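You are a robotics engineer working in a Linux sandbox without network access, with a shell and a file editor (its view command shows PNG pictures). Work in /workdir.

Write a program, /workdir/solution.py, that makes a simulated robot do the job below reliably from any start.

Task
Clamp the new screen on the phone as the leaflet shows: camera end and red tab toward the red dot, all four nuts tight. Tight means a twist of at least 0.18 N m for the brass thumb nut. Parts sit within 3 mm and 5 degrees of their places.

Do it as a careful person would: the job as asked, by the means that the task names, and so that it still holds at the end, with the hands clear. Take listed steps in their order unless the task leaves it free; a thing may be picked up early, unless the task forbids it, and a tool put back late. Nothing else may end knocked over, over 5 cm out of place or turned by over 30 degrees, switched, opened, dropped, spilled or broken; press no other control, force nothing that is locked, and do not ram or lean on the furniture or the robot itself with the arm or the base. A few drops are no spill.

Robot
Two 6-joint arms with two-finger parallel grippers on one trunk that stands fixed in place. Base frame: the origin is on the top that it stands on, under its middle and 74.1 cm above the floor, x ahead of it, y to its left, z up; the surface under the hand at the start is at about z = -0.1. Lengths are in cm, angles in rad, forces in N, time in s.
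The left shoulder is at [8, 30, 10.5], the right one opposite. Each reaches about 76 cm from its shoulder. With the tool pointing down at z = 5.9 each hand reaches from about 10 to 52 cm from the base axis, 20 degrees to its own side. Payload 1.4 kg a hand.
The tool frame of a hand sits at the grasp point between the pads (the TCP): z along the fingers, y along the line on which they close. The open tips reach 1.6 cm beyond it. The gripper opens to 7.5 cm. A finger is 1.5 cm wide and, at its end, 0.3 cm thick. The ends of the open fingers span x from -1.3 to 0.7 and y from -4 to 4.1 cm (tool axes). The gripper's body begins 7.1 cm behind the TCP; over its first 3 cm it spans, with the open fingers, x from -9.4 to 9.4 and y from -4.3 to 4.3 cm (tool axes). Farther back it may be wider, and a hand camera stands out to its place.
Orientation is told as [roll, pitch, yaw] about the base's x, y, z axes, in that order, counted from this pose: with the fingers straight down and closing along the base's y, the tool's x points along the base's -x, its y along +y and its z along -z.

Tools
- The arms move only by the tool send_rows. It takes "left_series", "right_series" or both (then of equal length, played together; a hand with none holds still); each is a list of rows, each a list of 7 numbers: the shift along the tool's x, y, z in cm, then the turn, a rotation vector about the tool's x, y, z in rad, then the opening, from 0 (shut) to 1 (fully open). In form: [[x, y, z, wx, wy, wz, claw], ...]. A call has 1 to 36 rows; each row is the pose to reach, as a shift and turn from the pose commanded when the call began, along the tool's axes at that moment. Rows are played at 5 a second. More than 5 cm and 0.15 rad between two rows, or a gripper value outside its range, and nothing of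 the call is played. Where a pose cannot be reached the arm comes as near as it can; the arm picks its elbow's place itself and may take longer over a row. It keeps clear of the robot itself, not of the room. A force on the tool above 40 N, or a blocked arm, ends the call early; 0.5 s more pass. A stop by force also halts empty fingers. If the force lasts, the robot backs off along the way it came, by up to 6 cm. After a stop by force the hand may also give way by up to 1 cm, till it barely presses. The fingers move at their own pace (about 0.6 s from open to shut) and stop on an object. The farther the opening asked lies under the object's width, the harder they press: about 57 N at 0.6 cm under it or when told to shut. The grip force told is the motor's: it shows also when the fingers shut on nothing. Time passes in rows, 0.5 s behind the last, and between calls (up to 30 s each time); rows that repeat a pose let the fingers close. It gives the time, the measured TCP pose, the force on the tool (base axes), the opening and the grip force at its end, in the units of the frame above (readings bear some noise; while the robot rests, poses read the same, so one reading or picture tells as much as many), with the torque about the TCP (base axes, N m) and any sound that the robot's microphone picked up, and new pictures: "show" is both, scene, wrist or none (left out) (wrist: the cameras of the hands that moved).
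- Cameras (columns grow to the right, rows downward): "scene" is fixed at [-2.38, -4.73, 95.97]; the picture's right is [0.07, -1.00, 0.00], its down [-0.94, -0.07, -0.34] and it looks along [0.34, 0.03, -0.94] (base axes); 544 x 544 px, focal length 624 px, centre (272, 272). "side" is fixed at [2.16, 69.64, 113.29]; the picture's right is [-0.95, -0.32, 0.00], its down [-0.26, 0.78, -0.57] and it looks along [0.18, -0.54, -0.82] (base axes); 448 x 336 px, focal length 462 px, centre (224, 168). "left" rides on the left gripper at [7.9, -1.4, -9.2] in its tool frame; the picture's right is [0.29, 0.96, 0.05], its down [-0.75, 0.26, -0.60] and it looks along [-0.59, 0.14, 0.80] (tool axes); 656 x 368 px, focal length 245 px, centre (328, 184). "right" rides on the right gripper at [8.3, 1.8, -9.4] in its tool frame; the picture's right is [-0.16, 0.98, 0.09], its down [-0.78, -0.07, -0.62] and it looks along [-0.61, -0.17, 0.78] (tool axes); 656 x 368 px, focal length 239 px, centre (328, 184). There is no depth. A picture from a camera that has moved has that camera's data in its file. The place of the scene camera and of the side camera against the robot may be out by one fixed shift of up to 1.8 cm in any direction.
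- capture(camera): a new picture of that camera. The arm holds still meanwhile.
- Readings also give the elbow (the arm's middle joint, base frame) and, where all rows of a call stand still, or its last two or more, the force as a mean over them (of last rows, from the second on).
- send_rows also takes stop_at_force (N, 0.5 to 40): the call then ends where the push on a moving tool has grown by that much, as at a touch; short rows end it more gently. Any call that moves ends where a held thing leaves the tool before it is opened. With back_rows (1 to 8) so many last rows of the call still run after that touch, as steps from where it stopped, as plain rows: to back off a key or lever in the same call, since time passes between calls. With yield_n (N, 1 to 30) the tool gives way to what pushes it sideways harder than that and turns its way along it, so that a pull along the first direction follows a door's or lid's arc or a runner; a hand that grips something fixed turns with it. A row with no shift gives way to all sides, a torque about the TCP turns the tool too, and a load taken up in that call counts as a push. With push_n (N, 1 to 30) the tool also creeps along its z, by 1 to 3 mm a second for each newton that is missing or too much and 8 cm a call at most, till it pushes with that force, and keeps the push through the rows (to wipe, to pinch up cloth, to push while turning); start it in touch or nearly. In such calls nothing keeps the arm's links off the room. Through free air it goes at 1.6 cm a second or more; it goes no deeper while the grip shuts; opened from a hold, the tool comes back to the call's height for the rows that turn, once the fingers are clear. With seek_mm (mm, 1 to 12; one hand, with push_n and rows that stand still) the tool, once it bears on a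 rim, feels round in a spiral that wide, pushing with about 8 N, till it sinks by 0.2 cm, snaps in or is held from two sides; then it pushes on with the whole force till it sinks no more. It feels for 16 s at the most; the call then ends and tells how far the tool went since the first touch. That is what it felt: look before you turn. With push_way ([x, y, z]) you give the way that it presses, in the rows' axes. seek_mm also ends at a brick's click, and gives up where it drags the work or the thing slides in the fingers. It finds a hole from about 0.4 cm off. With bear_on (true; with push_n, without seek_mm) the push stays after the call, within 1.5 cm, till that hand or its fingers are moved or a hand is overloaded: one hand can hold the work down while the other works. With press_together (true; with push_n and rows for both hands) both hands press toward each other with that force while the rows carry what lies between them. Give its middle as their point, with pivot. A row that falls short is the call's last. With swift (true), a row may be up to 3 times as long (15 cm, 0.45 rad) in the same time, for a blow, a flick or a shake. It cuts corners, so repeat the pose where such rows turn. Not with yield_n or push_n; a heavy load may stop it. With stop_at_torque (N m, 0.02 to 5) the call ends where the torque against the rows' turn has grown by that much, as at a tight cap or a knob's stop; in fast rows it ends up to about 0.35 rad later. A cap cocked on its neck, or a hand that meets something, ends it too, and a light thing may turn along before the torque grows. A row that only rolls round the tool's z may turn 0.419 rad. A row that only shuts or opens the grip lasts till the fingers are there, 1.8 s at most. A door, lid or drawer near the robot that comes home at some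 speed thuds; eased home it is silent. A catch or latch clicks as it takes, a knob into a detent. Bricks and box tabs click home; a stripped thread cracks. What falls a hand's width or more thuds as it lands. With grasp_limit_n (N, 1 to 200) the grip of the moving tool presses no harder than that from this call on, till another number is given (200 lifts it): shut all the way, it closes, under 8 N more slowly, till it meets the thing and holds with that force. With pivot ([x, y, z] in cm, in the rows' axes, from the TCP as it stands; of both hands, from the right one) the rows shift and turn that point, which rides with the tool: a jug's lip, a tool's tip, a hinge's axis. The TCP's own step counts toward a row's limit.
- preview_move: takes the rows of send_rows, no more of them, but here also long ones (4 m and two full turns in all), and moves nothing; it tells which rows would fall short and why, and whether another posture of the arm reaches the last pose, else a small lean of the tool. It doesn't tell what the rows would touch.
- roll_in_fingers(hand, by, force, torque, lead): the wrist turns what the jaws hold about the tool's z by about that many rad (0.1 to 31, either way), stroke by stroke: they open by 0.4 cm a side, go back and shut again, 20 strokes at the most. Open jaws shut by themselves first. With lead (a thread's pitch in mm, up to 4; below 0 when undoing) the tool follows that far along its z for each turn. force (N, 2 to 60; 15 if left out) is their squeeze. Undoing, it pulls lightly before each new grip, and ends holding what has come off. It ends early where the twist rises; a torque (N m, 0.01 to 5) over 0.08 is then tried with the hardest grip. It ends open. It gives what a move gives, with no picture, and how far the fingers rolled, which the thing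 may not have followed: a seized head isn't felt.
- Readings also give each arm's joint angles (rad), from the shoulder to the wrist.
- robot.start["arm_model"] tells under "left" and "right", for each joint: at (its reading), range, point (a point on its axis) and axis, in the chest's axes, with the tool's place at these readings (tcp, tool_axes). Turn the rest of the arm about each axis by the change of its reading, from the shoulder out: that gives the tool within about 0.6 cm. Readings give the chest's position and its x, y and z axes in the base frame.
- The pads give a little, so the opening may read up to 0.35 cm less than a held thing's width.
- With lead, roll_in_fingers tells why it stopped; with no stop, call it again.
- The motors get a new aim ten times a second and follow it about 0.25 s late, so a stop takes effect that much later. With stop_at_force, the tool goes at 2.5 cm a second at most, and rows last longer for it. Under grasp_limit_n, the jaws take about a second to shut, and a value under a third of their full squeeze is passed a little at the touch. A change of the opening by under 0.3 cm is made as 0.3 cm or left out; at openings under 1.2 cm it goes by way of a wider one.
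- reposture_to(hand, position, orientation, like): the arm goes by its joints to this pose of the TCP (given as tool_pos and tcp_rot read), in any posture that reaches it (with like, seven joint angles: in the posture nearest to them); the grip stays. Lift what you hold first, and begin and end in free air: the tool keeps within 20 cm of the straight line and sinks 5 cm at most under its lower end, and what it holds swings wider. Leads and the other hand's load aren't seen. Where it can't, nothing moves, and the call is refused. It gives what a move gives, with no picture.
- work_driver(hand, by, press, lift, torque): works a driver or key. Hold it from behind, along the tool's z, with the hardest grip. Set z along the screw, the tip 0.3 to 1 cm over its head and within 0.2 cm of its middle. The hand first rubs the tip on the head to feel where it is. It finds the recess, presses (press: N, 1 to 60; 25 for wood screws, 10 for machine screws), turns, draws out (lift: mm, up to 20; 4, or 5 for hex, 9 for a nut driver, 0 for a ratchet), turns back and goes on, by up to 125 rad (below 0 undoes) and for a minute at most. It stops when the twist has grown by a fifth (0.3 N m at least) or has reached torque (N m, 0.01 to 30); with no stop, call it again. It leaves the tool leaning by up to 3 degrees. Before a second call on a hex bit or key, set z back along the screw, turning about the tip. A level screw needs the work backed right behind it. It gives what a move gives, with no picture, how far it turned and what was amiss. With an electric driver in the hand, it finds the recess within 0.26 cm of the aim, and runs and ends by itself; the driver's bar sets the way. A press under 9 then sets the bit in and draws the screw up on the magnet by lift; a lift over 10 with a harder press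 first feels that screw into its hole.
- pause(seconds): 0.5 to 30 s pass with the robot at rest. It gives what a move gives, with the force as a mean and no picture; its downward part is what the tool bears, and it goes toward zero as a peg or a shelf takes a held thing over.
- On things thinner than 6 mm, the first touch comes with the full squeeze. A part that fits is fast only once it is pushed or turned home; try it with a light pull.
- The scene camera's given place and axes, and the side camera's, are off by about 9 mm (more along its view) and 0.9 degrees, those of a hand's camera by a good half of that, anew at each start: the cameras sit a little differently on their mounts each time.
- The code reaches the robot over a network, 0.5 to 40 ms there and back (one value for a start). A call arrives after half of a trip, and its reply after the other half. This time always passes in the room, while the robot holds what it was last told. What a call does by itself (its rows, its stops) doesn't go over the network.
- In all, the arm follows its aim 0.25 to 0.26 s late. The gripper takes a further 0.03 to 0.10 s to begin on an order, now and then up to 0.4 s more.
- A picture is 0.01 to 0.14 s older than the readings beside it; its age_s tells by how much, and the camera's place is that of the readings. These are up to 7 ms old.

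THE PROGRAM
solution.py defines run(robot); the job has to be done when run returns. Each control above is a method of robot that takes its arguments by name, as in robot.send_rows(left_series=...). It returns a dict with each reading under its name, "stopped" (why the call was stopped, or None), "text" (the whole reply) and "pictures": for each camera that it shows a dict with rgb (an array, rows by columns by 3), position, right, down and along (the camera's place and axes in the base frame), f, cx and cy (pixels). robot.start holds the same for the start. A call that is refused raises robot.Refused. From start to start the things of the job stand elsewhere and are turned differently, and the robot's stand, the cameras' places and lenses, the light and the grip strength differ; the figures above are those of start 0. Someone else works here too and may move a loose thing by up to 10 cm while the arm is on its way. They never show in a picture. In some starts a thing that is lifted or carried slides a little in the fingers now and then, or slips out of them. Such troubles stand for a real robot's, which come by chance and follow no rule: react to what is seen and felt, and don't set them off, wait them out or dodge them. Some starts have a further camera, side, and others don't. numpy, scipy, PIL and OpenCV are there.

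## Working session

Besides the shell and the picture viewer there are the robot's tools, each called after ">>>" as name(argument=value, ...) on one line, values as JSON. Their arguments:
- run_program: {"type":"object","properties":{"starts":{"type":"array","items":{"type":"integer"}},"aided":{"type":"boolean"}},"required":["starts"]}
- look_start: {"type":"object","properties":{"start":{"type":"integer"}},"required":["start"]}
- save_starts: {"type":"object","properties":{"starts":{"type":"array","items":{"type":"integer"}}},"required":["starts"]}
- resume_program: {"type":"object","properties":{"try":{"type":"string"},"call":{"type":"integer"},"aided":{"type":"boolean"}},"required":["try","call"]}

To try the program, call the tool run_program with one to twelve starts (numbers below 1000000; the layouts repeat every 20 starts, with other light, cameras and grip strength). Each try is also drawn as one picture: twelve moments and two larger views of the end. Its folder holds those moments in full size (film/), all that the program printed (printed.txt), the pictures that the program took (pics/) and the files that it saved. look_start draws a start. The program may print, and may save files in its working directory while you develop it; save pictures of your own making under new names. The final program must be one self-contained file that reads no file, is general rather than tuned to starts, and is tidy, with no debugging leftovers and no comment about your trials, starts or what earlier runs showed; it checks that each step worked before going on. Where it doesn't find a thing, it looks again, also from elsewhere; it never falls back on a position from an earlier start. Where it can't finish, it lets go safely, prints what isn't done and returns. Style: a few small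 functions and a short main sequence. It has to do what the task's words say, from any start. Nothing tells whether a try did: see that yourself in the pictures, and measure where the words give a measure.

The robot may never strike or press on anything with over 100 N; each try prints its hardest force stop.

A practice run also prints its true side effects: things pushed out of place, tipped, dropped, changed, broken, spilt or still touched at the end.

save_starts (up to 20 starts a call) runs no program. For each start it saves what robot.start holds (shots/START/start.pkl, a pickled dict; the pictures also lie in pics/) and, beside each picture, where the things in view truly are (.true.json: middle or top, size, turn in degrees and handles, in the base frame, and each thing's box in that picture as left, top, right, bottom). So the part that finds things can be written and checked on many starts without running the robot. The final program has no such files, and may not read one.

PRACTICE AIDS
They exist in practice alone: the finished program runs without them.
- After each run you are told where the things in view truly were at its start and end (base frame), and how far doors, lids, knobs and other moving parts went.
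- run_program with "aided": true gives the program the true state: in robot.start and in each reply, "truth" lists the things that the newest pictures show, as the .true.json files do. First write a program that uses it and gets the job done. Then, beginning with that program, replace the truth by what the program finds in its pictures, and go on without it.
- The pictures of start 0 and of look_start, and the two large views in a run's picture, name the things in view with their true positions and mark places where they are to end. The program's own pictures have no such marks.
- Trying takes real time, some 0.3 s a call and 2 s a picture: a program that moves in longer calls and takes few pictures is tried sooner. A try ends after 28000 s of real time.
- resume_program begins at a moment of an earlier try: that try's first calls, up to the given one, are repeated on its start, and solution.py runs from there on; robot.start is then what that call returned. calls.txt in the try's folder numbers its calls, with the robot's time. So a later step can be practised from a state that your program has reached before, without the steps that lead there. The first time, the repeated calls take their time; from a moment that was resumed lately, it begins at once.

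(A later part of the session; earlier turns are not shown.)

>>> run_program(starts=[13,14], aided=true)

```text
start 13: the program crashed; ended at 106 s after 96 calls; force stops 0; side effects: sp nut is still touched; picture: runs/014_start13/film.png
truly, at the start (base frame, cm): press base middle [19.8, -4.0, 2.0], turned -174.0 degrees; screenless phone middle [19.0, 22.7, 1.1], turned -162.0 degrees; red-tabbed screen middle [20.9, 31.5, 0.9], turned -173.0 degrees; orange press pad middle [31.1, 26.5, -0.3], turned -91.0 degrees; press plate middle [37.2, 9.6, 0.8], turned -87.0 degrees; white stop sleeve middle [33.8, -22.6, 0.5], turned 49.0 degrees; white stop sleeve middle [40.2, -16.7, 0.5], turned 117.0 degrees; white stop sleeve middle [20.5, -26.1, 0.5], turned -65.0 degrees; white stop sleeve middle [40.0, -10.9, 0.5], turned -45.0 degrees; brass thumb nut middle [11.5, -19.3, -0.1], turned 36.0 degrees; brass thumb nut middle [24.1, -20.3, -0.1], turned -178.0 degrees; brass thumb nut middle [32.9, -12.3, -0.1], turned -55.0 degrees; brass thumb nut middle [16.6, -25.5, -0.1], turned 170.0 degrees; green button middle [32.4, 52.8, -0.3], turned -32.0 degrees; screen press leaflet middle [54.8, 5.4, 11.8], turned -86.0 degrees; lamp lens middle [39.7, 61.5, -0.2], turned -85.0 degrees
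truly, at the end (base frame, cm): press base middle [19.8, -4.0, 2.0], turned -173.0 degrees; screenless phone middle [19.0, 22.7, 1.1], turned -162.0 degrees; red-tabbed screen middle [20.9, 31.5, 0.9], turned -173.0 degrees; orange press pad middle [31.1, 26.5, -0.3], turned -91.0 degrees; press plate middle [37.2, 9.6, 0.8], turned -87.0 degrees; white stop sleeve middle [33.8, -22.6, 0.5], turned 49.0 degrees; white stop sleeve middle [40.2, -16.7, 0.5], turned 117.0 degrees; white stop sleeve middle [20.5, -26.1, 0.5], turned -65.0 degrees; white stop sleeve middle [40.0, -10.9, 0.5], turned -45.0 degrees; brass thumb nut middle [11.5, -19.3, -0.1], turned 36.0 degrees; brass thumb nut middle [24.1, -20.3, -0.1], turned -178.0 degrees; brass thumb nut middle [15.6, -8.9, 5.2], turned -106.0 degrees; brass thumb nut middle [16.6, -25.5, -0.1], turned 170.0 degrees; green button middle [32.4, 52.8, -0.3], turned -32.0 degrees; screen press leaflet middle [54.8, 5.4, 11.8], turned -86.0 degrees; lamp lens middle [39.7, 61.5, -0.2], turned -85.0 degrees
Traceback (most recent call last):
  File "solution.py", line 647, in run
    arm.move(raised(T0@frame(H[:3,3])@frame(turn=[0,0,.5*i])@frame(-H[:3,3]),-.4));tell(f'TURN {i}')
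    ~~~~~~~~^^^^^^^^^^^^^^^^^^^^^^^^^^^^^^^^^^^^^^^^^^^^^^^^^^^^^^^^^^^^^^^^^^^^^^
  File "solution.py", line 427, in move
    self.send(aims + aims[-1:], **options)
    ~~~~~~~~~^^^^^^^^^^^^^^^^^^^^^^^^^^^^^
  File "solution.py", line 407, in send
    raise Trouble(f"the {self.side} arm was stopped ({reply['stopped'] or 'out of reach'})")
<run_path>.Trouble: the right arm was stopped (stopped in row 26 (right hand): the held thing left the tool; the commanded pose is now the measured one)

start 14: the program ran to its end; ended at 164 s after 98 calls; force stops 0; side effects: the hand isn't clear of sp base; picture: runs/014_start14/film.png
truly, at the start (base frame, cm): press base middle [22.4, -0.8, 2.1], turned 12.0 degrees; screenless phone middle [31.5, 23.1, 1.1], turned -166.0 degrees; red-tabbed screen middle [26.8, 33.9, 0.9], turned -179.0 degrees; orange press pad middle [47.1, 25.8, -0.2], turned -91.0 degrees; press plate middle [47.4, 3.6, 0.8], turned -177.0 degrees; white stop sleeve middle [46.4, -8.9, 0.5], turned -41.0 degrees; white stop sleeve middle [52.1, -10.8, 0.5], turned -121.0 degrees; white stop sleeve middle [22.5, -11.1, 0.5], turned 52.0 degrees; white stop sleeve middle [38.9, -20.5, 0.5], turned -67.0 degrees; brass thumb nut middle [23.8, -21.7, -0.1], turned -82.0 degrees; brass thumb nut middle [31.7, 8.9, -0.1], turned 70.0 degrees; brass thumb nut middle [29.0, -16.1, -0.1], turned 125.0 degrees; brass thumb nut middle [35.7, -13.2, -0.1], turned 42.0 degrees; green button middle [35.6, 45.7, -0.2], turned -92.0 degrees; torch block middle [34.7, 53.3, 0.1], turned 133.0 degrees; lamp lens middle [45.9, 55.7, -0.2], turned -123.0 degrees
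truly, at the end (base frame, cm): press base middle [22.3, -0.8, 2.1], turned 12.0 degrees; screenless phone middle [31.5, 23.1, 1.1], turned -166.0 degrees; red-tabbed screen middle [26.8, 33.9, 0.9], turned -179.0 degrees; orange press pad middle [47.1, 25.8, -0.2], turned -91.0 degrees; press plate middle [47.4, 3.6, 0.8], turned -177.0 degrees; white stop sleeve middle [46.4, -8.9, 0.5], turned -41.0 degrees; white stop sleeve middle [52.1, -10.8, 0.5], turned -121.0 degrees; white stop sleeve middle [22.5, -11.1, 0.5], turned 52.0 degrees; white stop sleeve middle [38.9, -20.5, 0.5], turned -67.0 degrees; brass thumb nut middle [23.8, -21.7, -0.1], turned -82.0 degrees; brass thumb nut middle [31.7, 8.9, -0.1], turned 70.0 degrees; brass thumb nut middle [10.9, -7.6, -0.1], turned -94.0 degrees; brass thumb nut middle [35.7, -13.2, -0.1], turned 42.0 degrees; green button middle [35.6, 45.7, -0.2], turned -92.0 degrees; torch block middle [34.7, 53.3, 0.1], turned 133.0 degrees; lamp lens middle [45.9, 55.7, -0.2], turned -123.0 degrees
```

```bash
cd /workdir && for s in 13 14; do grep -v "  mv \|survey miss\| base \|held\|trim\| off " runs/014_start$s/trace.txt | cut -c1-600; done
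```

```text
[0 0s] true [19.8  -4.    0.67 -3.04  0.94] 0.942
[7 12s] [ 0.    0.    0.    0.    0.    0.    9.61  3.53  6.28  6.25 34.24 15.74] [19.5  -3.99  0.67 -3.04] 0.931
[10 15s] nut 0.785 59 [-0.09 -0.33 -0.04 -0.    0.    0.  ]
[12 17s] nut 0.733 53 [-0.04 -0.03 -0.02 -0.    0.    0.  ]
[13 19s] down [-0.11 -0.08  0.03  0.    0.    0.01]
[14 21s] width 2.26 2.261
[16 22s] H [-0.01  0.04  1.37]
[24 31s] TEST (0.4, 0) [ -0.43  -6.18   1.59 -40.58  18.25 100.23] [([19.8, -4.0, 2.0], -174.0, 0)] [([15.2, -8.8, 5.3], -85.0, 7)] [-0.05, -0.17, -0.02]
[30 37s] TEST (0, 0) [  0.38   0.16  -0.17 -12.73   7.25 -34.4 ] [([19.8, -4.0, 2.0], -174.0, 0)] [([15.6, -8.8, 5.1], -87.0, 0)] [-0.05, -0.1, 0.05]
[34 40s] TEST (0.15, 0) [  0.28  -2.25   0.51 -10.57   4.24   2.22] [([19.8, -4.0, 2.0], -174.0, 0)] [([15.6, -8.9, 5.1], -87.0, 0)] [0.04, -0.12, 0.0]
[40 45s] TEST (-0.15, 0) [ -0.05   2.34   1.47  10.49  -1.   -31.36] [([19.8, -4.0, 2.0], -174.0, 0)] [([15.9, -8.8, 5.3], -88.0, 1)] [0.0, -0.04, -0.02]
[46 51s] TEST (0, 0.15) [ -0.15  -0.23   0.25 -12.04   1.99  16.29] [([19.7, -4.0, 2.0], -174.0, 0)] [([15.5, -8.8, 5.1], -76.0, 0)] [-0.04, -0.11, -0.09]
[58 61s] TEST (0, -0.15) [ 0.15 -1.64  1.44 -6.71  8.1  19.05] [([19.8, -4.0, 2.0], -174.0, 0)] [([15.6, -8.8, 5.1], -63.0, 0)] [-0.03, -0.18, 0.01]
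[66 68s] TEST (0.25, 0) [-0.59 -3.09  0.93 -7.44 25.57 53.33] [([19.7, -4.0, 2.0], -174.0, 0)] [([15.5, -8.9, 5.2], -61.0, 0)] [0.03, -0.17, 0.01]
[78 79s] TEST (-0.25, 0) [ -0.04   2.21   2.11  15.59   4.71 -85.1 ] [([19.7, -4.0, 2.0], -174.0, 0)] [([15.9, -8.8, 5.3], -66.0, 1)] [0.02, -0.01, 0.02]
[88 88s] TEST (0, 0) [ 1.65 -3.4   2.91 -9.5  -0.92 -0.24] [([19.8, -4.0, 2.0], -173.0, 0)] [([15.5, -9.0, 5.3], -69.0, 15)] [-0.03, -0.06, 0.03]
[90 90s] TURN 1 [  -2.08   -2.3     1.46   -6.45   10.47 -484.7 ] [([19.8, -4.0, 2.0], -173.0, 0)] [([15.5, -8.8, 5.2], -97.0, 15)] [0.05, 0.03, 0.04]
[92 92s] TURN 2 [  -2.99   -0.88    1.94  -11.37   15.94 -987.95] [([19.8, -4.0, 2.0], -173.0, 0)] [([15.5, -8.8, 5.2], -126.0, 14)] [0.01, -0.07, 0.04]
[94 93s] TURN 3 [   -1.26    -0.02     2.02  -232.75    16.75 -1180.79] [([19.8, -4.0, 2.0], -173.0, 0)] [([15.6, -8.9, 5.3], -134.0, 8)] [-0.1, -0.17, 0.05]
[0 0s] true [22.4  -0.8   0.7   0.21  0.96] 0.963
[7 12s] [ 0.    0.    0.    0.    0.    0.    7.39  6.38  3.13  9.54 28.66 23.11] [22.09 -0.65  0.8   0.21] 0.958
[10 15s] nut 0.88 63 [ 0.2   0.45  0.09 -0.    0.    0.  ]
[12 17s] nut 0.733 52 [ 0.09 -0.01  0.02 -0.    0.    0.  ]
[13 19s] down [-0.02 -0.04 -0.09  0.   -0.    0.  ]
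[14 20s] width 2.29 2.312
[16 22s] H [0.12 0.06 1.25]
[27 34s] TEST (0.4, 0) [  1.72   3.57   3.22  13.85 -34.73  87.06] [([22.4, -0.8, 2.1], 12.0, 0)] [([18.6, -6.1, 5.3], 94.0, 0)] [-0.1, -0.09, 0.03]
[35 42s] TEST (0, 0) [  0.69  -0.57   4.66 -11.1  -25.85 -51.79] [([22.4, -0.8, 2.1], 12.0, 0)] [([18.9, -6.1, 5.5], 91.0, 1)] [-0.09, -0.09, 0.03]
[41 48s] TEST (0.15, 0) [  0.44   2.53   2.42  16.22 -20.44  34.53] [([22.4, -0.8, 2.1], 12.0, 0)] [([18.6, -6.1, 5.3], 96.0, 0)] [-0.05, -0.11, -0.06]
[47 53s] TEST (-0.15, 0) [  0.34  -2.61   3.53 -20.8   -6.56 -57.89] [([22.4, -0.8, 2.1], 12.0, 0)] [([19.1, -6.2, 5.4], 94.0, 4)] [-0.03, 0.03, 0.01]
[59 65s] TEST (0, 0.15) [  0.67   1.71   0.36  13.14 -13.88  -8.31] [([22.4, -0.8, 2.1], 12.0, 0)] [([18.0, -6.1, 5.4], 130.0, 7)] [-0.06, -0.12, -0.08]
[67 72s] TEST (0, -0.15) [ -0.28  -3.07  -0.36 -26.03 -13.41  19.17] [([22.3, -0.8, 2.1], 12.0, 0)] [([18.5, -6.2, 5.3], 158.0, 0)] [-0.07, 0.02, 0.03]
[75 80s] TEST (0.25, 0) [  0.32   2.94   1.76   7.03 -38.64  79.58] [([22.3, -0.8, 2.1], 12.0, 0)] [([17.9, -6.1, 5.5], 161.0, 1)] [-0.04, -0.1, 0.02]
[81 85s] TEST (-0.25, 0) [ -0.62  -2.52  -0.49 -21.65  -9.17 -80.57] [([22.3, -0.8, 2.1], 12.0, 0)] [([18.5, -6.1, 5.3], 155.0, 0)] [0.04, 0.0, 0.03]
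[90 94s] TEST (0, 0) [  0.23  -0.05   1.92  -2.23 -22.03  43.71] [([22.3, -0.8, 2.1], 12.0, 0)] [([18.2, -6.1, 5.5], 158.0, 1)] [-0.03, -0.05, 0.05]
[92 95s] OPEN [-1.46  0.92 -4.69 15.01  0.05 40.53] [([22.3, -0.8, 2.1], 12.0, 0)] [([10.9, -7.6, -0.1], -94.0, 180)] [0.02, 0.02, -0.01]
[93 95s] 122.3 {'stopped': 'the arm has no room for the strokes', 't': 122.3, 'fingers rolled': 0.75, 'strokes': 4, 'pictures': {}}
[94 95s] ROLL [    0.39    -3.93   -10.88    14.7     12.99 -1176.  ] [([22.3, -0.8, 2.1], 12.0, 0)] [([10.9, -7.6, -0.1], -94.0, 180)] [0.09, -0.2, 0.05]
[95 95s] 144.6 {'stopped': 'the arm has no room for the strokes', 't': 144.6, 'fingers rolled': 0.052, 'strokes': 3, 'pictures': {}}
[96 95s] ROLL [   -2.01    -6.47   -17.67    21.28     7.64 -1196.19] [([22.3, -0.8, 2.1], 12.0, 0)] [([10.9, -7.6, -0.1], -94.0, 180)] [0.06, -0.1, 0.01]
[97 95s] 164.2 {'stopped': 'the grip shut on nothing', 't': 164.2, 'fingers rolled': 0.017, 'strokes': 1, 'pictures': {}}
[98 95s] ROLL [   -5.99    -8.07   -23.5     10.57    16.33 -1201.44] [([22.3, -0.8, 2.1], 12.0, 0)] [([10.9, -7.6, -0.1], -94.0, 180)] [-0.02, 0.04, 0.02]
```

```bash
cd /workdir && ls -la . src dev && cat dev.sh && wc -l src/*.py dev/*.py
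```

```text
.:
total 84
drwxr-xr-x  9 agent agent  4096 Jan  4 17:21 .
drwxr-xr-x 22 root  root   4096 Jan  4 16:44 ..
drwxr-xr-x  2 agent agent  4096 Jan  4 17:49 dev
-rwxr-xr-x  1 agent agent   117 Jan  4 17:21 dev.sh
-rwxr-xr-x  1 agent agent  1013 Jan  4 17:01 mont.py
drwxr-xr-x  2 agent agent  4096 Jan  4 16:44 pics
drwxr-xr-x 28 agent agent  4096 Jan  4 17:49 runs
drwxr-xr-x 42 agent agent  4096 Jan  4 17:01 shots
-rw-r--r--  1 agent agent 36007 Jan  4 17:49 solution.py
drwxr-xr-x  2 agent agent  4096 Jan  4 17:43 src
drwxr-xr-x  3 agent agent  4096 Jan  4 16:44 start0
drwxr-xr-x  2 agent agent  4096 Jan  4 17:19 v

dev:
total 1124952
drwxr-xr-x 2 agent agent      4096 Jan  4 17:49 .
drwxr-xr-x 9 agent agent      4096 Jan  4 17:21 ..
-rw-r--r-- 1 agent agent      1719 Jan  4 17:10 ba.py
-rw-r--r-- 1 agent agent      1534 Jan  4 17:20 ba2.py
-rw-r--r-- 1 agent agent 118786095 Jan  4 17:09 cams.pkl
-rw-r--r-- 1 agent agent      2375 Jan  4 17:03 e2.py
-rw-r--r-- 1 agent agent      1606 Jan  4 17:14 e3.py
-rw-r--r-- 1 agent agent      4764 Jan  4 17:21 e4.py
-rw-r--r-- 1 agent agent      1173 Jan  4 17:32 e5.py
-rw-r--r-- 1 agent agent      1180 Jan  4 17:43 e6.py
-rw-r--r-- 1 agent agent      1040 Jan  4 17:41 e7.py
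-rw-r--r-- 1 agent agent      1564 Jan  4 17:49 e8.py
-rw-r--r-- 1 agent agent       619 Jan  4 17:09 fing.pkl
-rw-r--r-- 1 agent agent      1785 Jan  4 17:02 kin.py
-rw-r--r-- 1 agent agent      4374 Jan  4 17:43 kit.py
-rw-r--r-- 1 agent agent      1491 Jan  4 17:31 lib.py
-rw-r--r-- 1 agent agent       813 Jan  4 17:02 t1.py
-rw-r--r-- 1 agent agent      1745 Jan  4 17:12 t10.py
-rw-r--r-- 1 agent agent       659 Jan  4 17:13 t11.py
-rw-r--r-- 1 agent agent       462 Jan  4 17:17 t12.py
-rw-r--r-- 1 agent agent       903 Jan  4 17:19 t13.py
-rw-r--r-- 1 agent agent      1921 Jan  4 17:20 t14.py
-rw-r--r-- 1 agent agent      1186 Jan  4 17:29 t15.py
-rw-r--r-- 1 agent agent       457 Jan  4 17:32 t16.py
-rw-r--r-- 1 agent agent       482 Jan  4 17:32 t17.py
-rw-r--r-- 1 agent agent       790 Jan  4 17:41 t18.py
-rw-r--r-- 1 agent agent      1058 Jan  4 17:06 t2.py
-rw-r--r-- 1 agent agent       832 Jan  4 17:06 t3.py
-rw-r--r-- 1 agent agent      1533 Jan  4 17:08 t4.py
-rw-r--r-- 1 agent agent      1321 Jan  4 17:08 t5.py
-rw-r--r-- 1 agent agent      1088 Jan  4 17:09 t6.py
-rw-r--r-- 1 agent agent      2907 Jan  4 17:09 t7.py
-rw-r--r-- 1 agent agent      1683 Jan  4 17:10 t8.py
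-rw-r--r-- 1 agent agent       739 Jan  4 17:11 t9.py
-rw-r--r-- 1 agent agent      2590 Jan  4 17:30 trace.py
-rw-r--r-- 1 agent agent 344109035 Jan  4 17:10 views.pkl
-rw-r--r-- 1 agent agent 344566612 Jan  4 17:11 views2.pkl
-rw-r--r-- 1 agent agent 344309905 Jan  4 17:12 views3.pkl
-rw-r--r-- 1 agent agent      1741 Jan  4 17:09 vis0.py
-rw-r--r-- 1 agent agent      5245 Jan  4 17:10 vis1.py

src:
total 48
drwxr-xr-x 2 agent agent 4096 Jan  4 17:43 .
drwxr-xr-x 9 agent agent 4096 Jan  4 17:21 ..
-rw-r--r-- 1 agent agent 1764 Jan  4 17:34 10_geometry.py
-rw-r--r-- 1 agent agent 4902 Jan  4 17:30 20_shapes.py
-rw-r--r-- 1 agent agent 2324 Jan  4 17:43 25_parts.py
-rw-r--r-- 1 agent agent 6771 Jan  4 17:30 30_vision.py
-rw-r--r-- 1 agent agent 9469 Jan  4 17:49 40_arm.py
-rw-r--r-- 1 agent agent 2249 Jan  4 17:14 45_survey.py
#!/bin/sh
# dev build: sources + tracing + an experiment
cd /workdir && cat src/*.py dev/trace.py "$@" > solution.py
   74 src/10_geometry.py
   98 src/20_shapes.py
   30 src/25_parts.py
  113 src/30_vision.py
  174 src/40_arm.py
   43 src/45_survey.py
   25 dev/ba.py
   25 dev/ba2.py
   44 dev/e2.py
   25 dev/e3.py
   69 dev/e4.py
   22 dev/e5.py
   18 dev/e6.py
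   14 dev/e7.py
   23 dev/e8.py
   34 dev/kin.py
   59 dev/kit.py
   24 dev/lib.py
   15 dev/t1.py
   31 dev/t10.py
   13 dev/t11.py
    7 dev/t12.py
   17 dev/t13.py
   25 dev/t14.py
   16 dev/t15.py
    8 dev/t16.py
   10 dev/t17.py
   11 dev/t18.py
   21 dev/t2.py
   24 dev/t3.py
   27 dev/t4.py
   20 dev/t5.py
   22 dev/t6.py
   56 dev/t7.py
   30 dev/t8.py
   14 dev/t9.py
   36 dev/trace.py
   31 dev/vis0.py
   94 dev/vis1.py
 1442 total
```

```bash
cd /workdir && cat src/10_geometry.py src/20_shapes.py src/25_parts.py
```

```text
"""Clamp the new screen on the phone: phone, screen, pad, sleeves, plate, nuts.

Lengths are in cm and angles in rad; a pose is a 4 x 4 matrix.
"""
from collections import namedtuple
from itertools import product

import cv2
import numpy as np
from numpy.linalg import inv, norm
from scipy.spatial.transform import Rotation

UP = np.array([0.0, 0.0, 1.0])
FINGERS_DOWN = np.diag([-1.0, 1.0, -1.0, 1.0])
CORNERS = ((1, 1), (-1, 1), (-1, -1), (1, -1))


class Trouble(Exception):
    """A step did not work."""


# ---------------------------------------------------------------- poses

def frame(shift=(0, 0, 0), turn=(0, 0, 0)):
    pose = np.eye(4)
    pose[:3, :3] = cv2.Rodrigues(np.array(turn, float))[0]
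    pose[:3, 3] = shift
    return pose


def difference(a, b):
    """Shift and turn that lead from pose a to pose b, in the axes of a."""
    step = inv(a) @ b
    return np.r_[step[:3, 3], Rotation.from_matrix(step[:3, :3]).as_rotvec()]


def apply(pose, points):
    return np.asarray(points) @ pose[:3, :3].T + pose[:3, 3]


def raised(pose, height):
    return frame(height * UP) @ pose


def scaled(pose, factor):
    return frame(pose[:3, 3] * (factor - 1)) @ pose


def heading(pose):
    return np.arctan2(pose[1, 0], pose[0, 0])


def wrapped(angle):
    return (angle + np.pi) % (2 * np.pi) - np.pi


def levelled(pose):
    return frame(pose[:3, 3], heading(pose) * UP)


def tilt(pose):
    return np.arccos(np.clip(abs(pose[2, 2]), 0, 1))


def apart(a, b):
    """Level distance between two poses."""
    return norm(a[:2, 3] - b[:2, 3])


def tool_at(point, yaw=0.0, lean=0.0):
    """Fingers down at a point; a lean tips them away from the hand's camera."""
    return frame(point, yaw * UP) @ frame(turn=(0, -lean, 0)) @ FINGERS_DOWN


# ---------------------------------------------------------------- shapes

GREEN, RED, WARM, PALE, DARK, ANY = range(6)    # how a face differs from its surroundings
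LENIENCE = np.array([0, 0, 0, 0, 0.7, 1])       # what an edge counts for without that difference


class Solid:
    """An upright convex prism. Its outline shows as `tone`, the rim of its top as `rim`."""

    def __init__(self, ring, low, high, tone, rim=None):
        self.ring, self.low, self.high, self.tone, self.rim = np.array(ring, float), low, high, tone, rim
        sides = np.roll(self.ring, -1, 0) - self.ring
        lengths = norm(sides, axis=1)
        self.along = np.c_[sides / lengths[:, None], 0 * lengths]
        self.out = np.cross(self.along, UP)
        counts = (lengths / 0.3).astype(int) + 1
        self.side = np.repeat(np.arange(len(counts)), counts)
        share = np.concatenate([(np.arange(n) + 0.5) / n for n in counts])
        self.marks = np.c_[self.ring[self.side] + share[:, None] * sides[self.side], 0 * share]

    def shifted(self, by):
        return Solid(self.ring + by[:2], self.low + by[2], self.high + by[2], self.tone, self.rim)

    def vertices(self):
        return np.array([[x, y, z] for x, y in self.ring for z in (self.low, self.high)])

    def edges(self, eye):
        """Rows of point, direction, inward direction and tone for the edges that face the eye."""
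        if self.tone is None:
            return np.zeros((0, 10))
        facing = (((eye[:2] - self.ring) * self.out[:, :2]).sum(1) > 0) & (self.high > self.low)
        near, along, out = facing[self.side], self.along[self.side], self.out[self.side]
        one = np.ones(len(near))
        rows = [np.c_[self.marks + self.high * UP, along, -out, self.tone * one][~near],
                np.c_[self.marks + self.low * UP, along, np.outer(one, UP), self.tone * one][near]]
        if self.rim is not None:
            rows.append(np.c_[self.marks + self.high * UP, along, -out, self.rim * one][near])
        for corner in self.ring[facing != np.roll(facing, 1)]:
            rows += [[[*corner, z, *UP, *(self.ring.mean(0) - corner), 0, self.tone]]
                     for z in np.arange(self.low + 0.15, self.high - 0.1, 0.2)]
        return np.vstack(rows)

    def hides(self, eye, points, margin=0.12):
        planes = np.vstack([self.out, UP, -UP])
        gap = np.r_[(self.out[:, :2] * self.ring).sum(1) + margin, self.high - 0.02, -self.low] - points @ planes.T
        rate = (eye - points) @ planes.T + 1e-9
        return np.where(rate < 0, gap / rate, 0).max(1) < np.where(rate > 0, gap / rate, 1).min(1)


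def box(x, y, half_x, half_y, *rest, radius=0.0):
    arc = np.linspace(0, np.pi / 2, 5 if radius else 1)
    return Solid([[x + a * (half_x - radius) + radius * np.cos(t + k * np.pi / 2),
                   y + b * (half_y - radius) + radius * np.sin(t + k * np.pi / 2)]
                  for k, (a, b) in enumerate(CORNERS) for t in arc], *rest)


def disc(x, y, radius, *rest):
    count = 16 if radius < 0.5 else 32
    arc = np.arange(count) * 2 * np.pi / count
    return Solid(np.c_[np.cos(arc), np.sin(arc)] * radius / np.cos(np.pi / count) + [x, y], *rest)


def visible_edges(solids, eye):
    rows = [solid.edges(eye) for solid in solids]
    owner = np.repeat(np.arange(len(rows)), [len(r) for r in rows])
    rows = np.vstack(rows)
    seen = np.ones(len(rows), bool)
    for k, solid in enumerate(solids):
        if solid.high > solid.low:
            seen &= (owner == k) | ~solid.hides(eye, rows[:, :3])
    return rows[seen]


class Fingers:
    """The outline of the open fingers as the hand's camera sees it, in the tool's frame."""
    low = high = 0
    LINE = np.array([[-5.439, 0.219, -3.903], [-0.657, -0.032, 1.401], [0.673, 0.04, 1.61],
                     [0.548, 0.326, 1.262], [0.561, 0.76, -1.21], [0.557, 2.476, -5.317]])
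    STRETCHES = ((0.35, 0.93, 12, (0, 1, 0)), (0.25, 0.75, 4, (0, 1, 0)), (0.45, 0.55, 3, (0, 0, -1)),
                 (0.1, 0.85, 10, (0, -1, 0)), (0.08, 0.85, 14, (0, -1, 0)))

    def __init__(self, width):
        self.half = np.array([0, width / 2, 0])

    def edges(self, eye):
        rows = np.array([[*(a + t * (b - a) + self.half), *(b - a), *inward, DARK]
                         for a, b, (*span, inward) in zip(self.LINE, self.LINE[1:], self.STRETCHES)
                         for t in np.linspace(*span)])
        return np.vstack([rows, rows * ([1, -1, 1] * 3 + [1])])

    def hulls(self):
        knee = [[-2.9, 0.1, -1.3], [0.7, 0.1, -1.3]]
        root = [[0.7, 0.3, -7], [0.7, 2.9, -6], [-7, 0.3, -7]]
        pieces = np.vstack([self.LINE[1:5], knee]), np.vstack([self.LINE[[0, 4, 5]], knee, root])
        body = np.array([[x, y, z] for x, z in ((1.2, -6.4), (-9, -6.4), (1.2, -10)) for y in (-6.5, 6.5)])
        return [(piece + self.half) * [1, side, 1] for piece in pieces for side in (-1, 1)] + [body]


# ---------------------------------------------------------------- the parts, at scale 1
# A part's origin is the middle of its underside; that of the base lies on top of its slab.
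# The red dot, the phone's camera and the red tab all lie toward -x.

SLAB, STUD_TOP = 1.45, 4.29
STUDS = [np.array([a * 5.029, b * 4.623, 0]) for a, b in CORNERS]
BASE = ([box(0, 0, 9.5, 5.983, 0, 0, PALE), box(0, 0, 5.822, 2.2, 0, 0.6, GREEN), disc(-8.345, 0, 0.678, 0.04, 0.04, RED)]
        + [box(a * 6.591, b * 2.616, 0.293, 0.994, 0, 2.116, GREEN) for a, b in CORNERS]
        + [box(a * 6.146, b * 3.317, 0.152, 0.293, 0, 2.116, GREEN) for a, b in CORNERS]
        + [disc(x, y, 0.288, 0, STUD_TOP, ANY) for x, y, _ in STUDS])

# grip: half of the width that the fingers close on, height of their tips, and their force
Kind = namedtuple("Kind", "name solids size ways half_grip tips force seats")
PHONE = Kind("phone", [box(0, 0, 6.2, 2.95, 0, 0.7, None, radius=0.8), box(0, 0, 6.03, 2.786, 0.7, 0.7, DARK, radius=0.58),
                       box(0, 0, 5.745, 2.54, 0.7, 0.7, PALE, radius=0.41), box(0.803, 0.824, 3.645, 1.525, 0.7, 0.7, DARK),
                       box(-4.442, 1.232, 1, 1, 0.7, 0.7, DARK, radius=0.3), box(-4.442, -1.236, 1, 1, 0.7, 0.7, WARM)],
             (6.2, 2.95, 0.7), 1, 2.95, 0.1, 20, [(0, 0, 0.6)])
SCREEN = Kind("screen", [box(0, 0, 6.2, 2.94, 0, 0.25, DARK, radius=0.76),
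                         Solid([[-5.987, -2.751], [-4.165, -2.751], [-5.987, -1.285]], 0.25, 0.25, RED)],
              (6.2, 2.95, 0.25), 1, 2.95, -0.15, 10, [(0, 0, 1.3)])
PAD = Kind("pad", [box(0, 0, 6.15, 2.89, 0.12, 0.98, WARM, PALE, radius=0.6)], (6.15, 2.9, 1), 2, 2.9, 0.25, 5, [(0, 0, 1.55)])
SLEEVE = Kind("sleeve", [disc(0, 0, 0.75, 0.14, 2.6, PALE, PALE), disc(0, 0, 0.33, 2.6, 2.6, DARK)],
              (0.75, 0.75, 2.6), 0, 0.75, 1.4, 12, STUDS)
PLATE = Kind("plate", [box(0, 0, 7.5, 5.8, 0, 0.96, ANY, ANY), box(0, 0, 2.58, 0.69, 0.96, 3.1, None),
                       box(0, 0, 2.58, 0.69, 3.1, 3.1, PALE)] + [disc(x, y, 0.38, 0.96, 0.96, ANY) for x, y, _ in STUDS],
             (7.5, 5.8, 3.2), 2, 0.7, 1.3, 50, [(0, 0, 2.6)])
NUT = Kind("nut", [disc(0, 0, 1.18, 0.62, 1.3, WARM, PALE), disc(0, 0, 0.295, 1.3, 1.3, DARK)],
           (1.2, 1.2, 1.3), 0, 1.2, 0.3, 15, [stud + 3.56 * UP for stud in STUDS])
```

```bash
cd /workdir && cat src/30_vision.py src/45_survey.py
```

```text
# ---------------------------------------------------------------- fitting shapes to pictures

Fit = namedtuple("Fit", "pose share count")     # edge points that were met: their share in the worst direction, their count


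def tones(colour):
    red, green, blue = np.moveaxis(np.maximum(colour, 0), -1, 0)
    total = red + green + blue + 30
    return np.stack([(green - np.maximum(red, blue)) / total / 0.06, (red - np.maximum(green, blue)) / total / 0.1,
                     (red - blue) / total / 0.15, np.log(red + 20) / 0.15, -np.log(total) / 0.25, 0 * total])


class Photo:
    """A picture, the pose of its camera, and a mask of what is covered by the hand."""

    def __init__(self, picture):
        self.rgb = cv2.GaussianBlur(np.asarray(picture["rgb"], np.float32), (0, 0), 0.7)
        self.focal, self.centre = picture["f"], np.array([picture["cx"], picture["cy"]]) - 0.5
        axes = np.transpose([picture["right"], picture["down"], picture["along"]])
        self.pose = frame(picture["position"], Rotation.from_matrix(axes).as_rotvec())
        self.covered = np.ones(self.rgb.shape[:2], np.uint8)
        self.covered[4:-4, 4:-4] = 0
        self.tones = tones(self.rgb)

    def pixels(self, points):
        return points[..., :2] / np.maximum(points[..., 2:], 0.5) * self.focal + self.centre

    def index(self, pixels):
        height, width = self.covered.shape
        return (np.clip(pixels[..., 1] + 0.5, 0, height - 1).astype(int),
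                np.clip(pixels[..., 0] + 0.5, 0, width - 1).astype(int))

    def cover(self, pose, hulls):
        for points in hulls:
            hull = cv2.convexHull(self.pixels(apply(inv(self.pose) @ pose, points)).round().astype(np.int32))
            cv2.fillConvexPoly(self.covered, hull, 1)
            cv2.polylines(self.covered, [hull], True, 1, 6)

    def outline(self, solids, view):
        """Points, pixels, outward normals and tones of the solids' edges; view is their pose in the camera."""
        rows = visible_edges(solids, inv(view)[:3, 3])
        at, ahead, inside = (self.pixels(apply(view, rows[:, :3] + 0.01 * step))
                             for step in (0, rows[:, 3:6], rows[:, 6:9]))
        normal = (ahead - at)[:, ::-1] * [1, -1]
        normal *= (-np.sign(((inside - at) * normal).sum(1)) / (norm(normal, axis=1) + 1e-12))[:, None]
        return rows[:, :3], at, normal, rows[:, 9].astype(int)

    def nearest_edges(self, at, normal, tone, reach):
        """How far along each normal the picture has an edge of the right tone, and how clear it is."""
        steps = np.arange(-reach - 2.5, reach + 2.6, 0.5)
        lines, aside = at[:, None] + steps[:, None] * normal[:, None], (normal[:, ::-1] * [0.7, -0.7])[:, None]
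        colour = sum(cv2.remap(self.rgb, (lines + k * aside).astype(np.float32), None, cv2.INTER_CUBIC,
                               borderMode=cv2.BORDER_REPLICATE) for k in (-1, 1)) / 2
        each = np.arange(len(at))
        level = tones(colour)[tone, each]
        right_way = np.clip(level[:, 2:-8] - level[:, 8:-2] + LENIENCE[tone, None], 0, 1)
        slope, steps = norm(colour[:, 6:-4] - colour[:, 4:-6], axis=2), steps[6:-6]
        before, here, after = slope[:, :-2], slope[:, 1:-1], slope[:, 2:]
        clear = (here >= before) * (here > after) * (here > 4) * right_way[:, 1:-1] * here / (here + 15)
        best = each, (clear * np.exp(-0.8 * (steps / reach) ** 2)).argmax(1)
        between = np.clip((after - before) / np.maximum(2 * here - before - after, 1e-3), -1, 1) / 4
        return (steps + between)[best], clear[best] * (clear[best] > 0.15)

    def slide(self, solids, view, span):
        """The view, shifted by up to span to where the tones suit the outline best."""
        points, _, normal, tone = self.outline(solids, view)
        some = np.flatnonzero(tone != ANY)
        some = some[::len(some) // 150 + 1]
        points, normal, tone = apply(view, points[some]), normal[some], tone[some]
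        across = np.linspace(-span, span, 21)
        ray = points.mean(0) / norm(points.mean(0))
        shifts = np.array([[x, y, 0] + d * ray for x, y, d in product(across, across, (-1, -0.5, 0, 0.5, 1))])
        at = self.pixels(points + shifts[:, None])
        gap = 1.5 + 0.05 * span * self.focal / points[:, 2].mean()
        inner, outer = (self.tones[(tone, *self.index(at + way * gap * normal))] for way in (-1, 1))
        score = (np.clip(inner - outer, -1, 1) * (self.covered[self.index(at)] == 0)).mean(1)
        return frame(shifts[np.argmax(score - 0.03 * norm(shifts, axis=1) / span)]) @ view

    def search(self, solids, guess, scale, doubt, span):
        """The best of several fits that begin up to span from the guess."""
        best, view = Fit(guess, 0.0, 0), scaled(inv(self.pose) @ guess, 1 / scale)
        for turn in (0, 1, -1):
            start = self.slide(solids, self.slide(solids, view @ frame(turn=turn * doubt[5] * UP), span), 0.6)
            best = max(best, self.fit(solids, guess, scale, doubt, start), key=lambda fit: fit.share)
            if best.share > 0.8:
                break
        return best

    def fit(self, solids, guess, scale, doubt, view=None, reaches=(8, 5, 3, 2, 2)):
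        """The pose of the solids, near a guess that has these six standard deviations."""
        start = scaled(inv(self.pose) @ guess, 1 / scale)
        view = start if view is None else view
        firmness = 1 / np.square(doubt)
        for reach in reaches:
            outline = self.outline(solids, view)
            seen = (self.covered[self.index(outline[1])] == 0) & (apply(view, outline[0])[:, 2] > 2)
            if seen.sum() < 10:
                return Fit(guess, 0.0, 0)
            points, at, normal, tone = (values[seen] for values in outline)
            off, clear = self.nearest_edges(at, normal, tone, reach)
            rays = apply(view, points)
            pull = (np.c_[normal, -(normal * rays[:, :2]).sum(1) / rays[:, 2]] * self.focal / rays[:, 2:]) @ view[:3, :3]
            rates, step, moved = np.c_[pull, np.cross(points, pull)], np.zeros(6), difference(start, view)
            for width in (1, 0.6, 0.35, 0.25, 0.25):
                weighted = rates.T * clear / (1 + ((off - rates @ step) / (width * reach)) ** 2) ** 2 / (0.4 * reach) ** 2
                step = np.linalg.solve(weighted @ rates + np.diag(firmness), weighted @ off - firmness * moved)
            view = view @ frame(step[:3], step[3:])
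        met = (clear > 0) & (abs(off - rates @ step) < 1)
        trace_fit(self, at + (rates @ step)[:, None] * normal, met)  #DEV
        shares = np.linalg.eigvals(np.linalg.solve(normal.T @ normal + np.eye(2), normal[met].T @ normal[met]))
        return Fit(self.pose @ scaled(view, scale), shares.real.min(), met.sum())


# ---------------------------------------------------------------- where the base and the arms truly are

class Survey:
    """A Kalman filter over both arms' joint offsets, the pose of the base and the size of the parts."""
    NOISE = np.diag(np.square([0.1, 0.1, 0.1, 0.004, 0.004, 0.005]))
    DRIFT = np.diag(np.square([0.0005] * 12 + [0.015, 0.015, 0, 0.001, 0]))
    SHOVE = np.diag(np.square([0] * 12 + [1, 1, 0, 0.1, 0]))

    def __init__(self, arms, base, scale):
        self.arms = arms
        self.adopt(np.r_[np.zeros(12), base[:3, 3], heading(base), scale])
        self.spread = np.diag(np.square([0] * 12 + [2, 2, 0.6, 0.03, 0.02]))
        for k, arm in enumerate(arms):      # the offsets turn the tool much more than they shift it
            shifts = arm.chain(arm.zero)[1][:3] / 0.8
            loose = np.diag(1 / np.square([0.04, 0.04, 0.04, 0.06, 0.06, 0.09]))
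            self.spread[6 * k:6 * k + 6, 6 * k:6 * k + 6] = inv(loose + shifts.T @ shifts)

    def adopt(self, state):
        self.state, self.base, self.scale = state, frame(state[12:15], state[15] * UP), state[16]
        self.bench = state[14] - SLAB * self.scale
        self.arms[0].offset, self.arms[1].offset = state[:6], state[6:12]

    def update(self, arm, view):
        """Take in the pose of the base as the arm's camera sees it."""
        view, before = scaled(view, 1 / self.scale), self.state

        def misfit(state):
            self.adopt(state)
            return difference(arm.pose(), self.base @ inv(arm.mount @ scaled(view, self.scale)))

        state, spread = before, self.spread + self.DRIFT
        for turn in range(3):
            miss = misfit(state)
            rates = np.transpose([(misfit(state + step) - miss) / 1e-5 for step in np.eye(17) * 1e-5])
            if turn == 0 and miss @ np.linalg.solve(rates @ spread @ rates.T + self.NOISE, miss) > 25:
                spread = spread + self.SHOVE
            gain = spread @ rates.T @ inv(rates @ spread @ rates.T + self.NOISE)
            if turn == 0: trace("survey miss", miss * [10, 10, 10, 1e3, 1e3, 1e3])  #DEV
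            state = before - gain @ (miss + rates @ (before - state))
        self.spread = spread - gain @ rates @ spread
        self.adopt(state)
```

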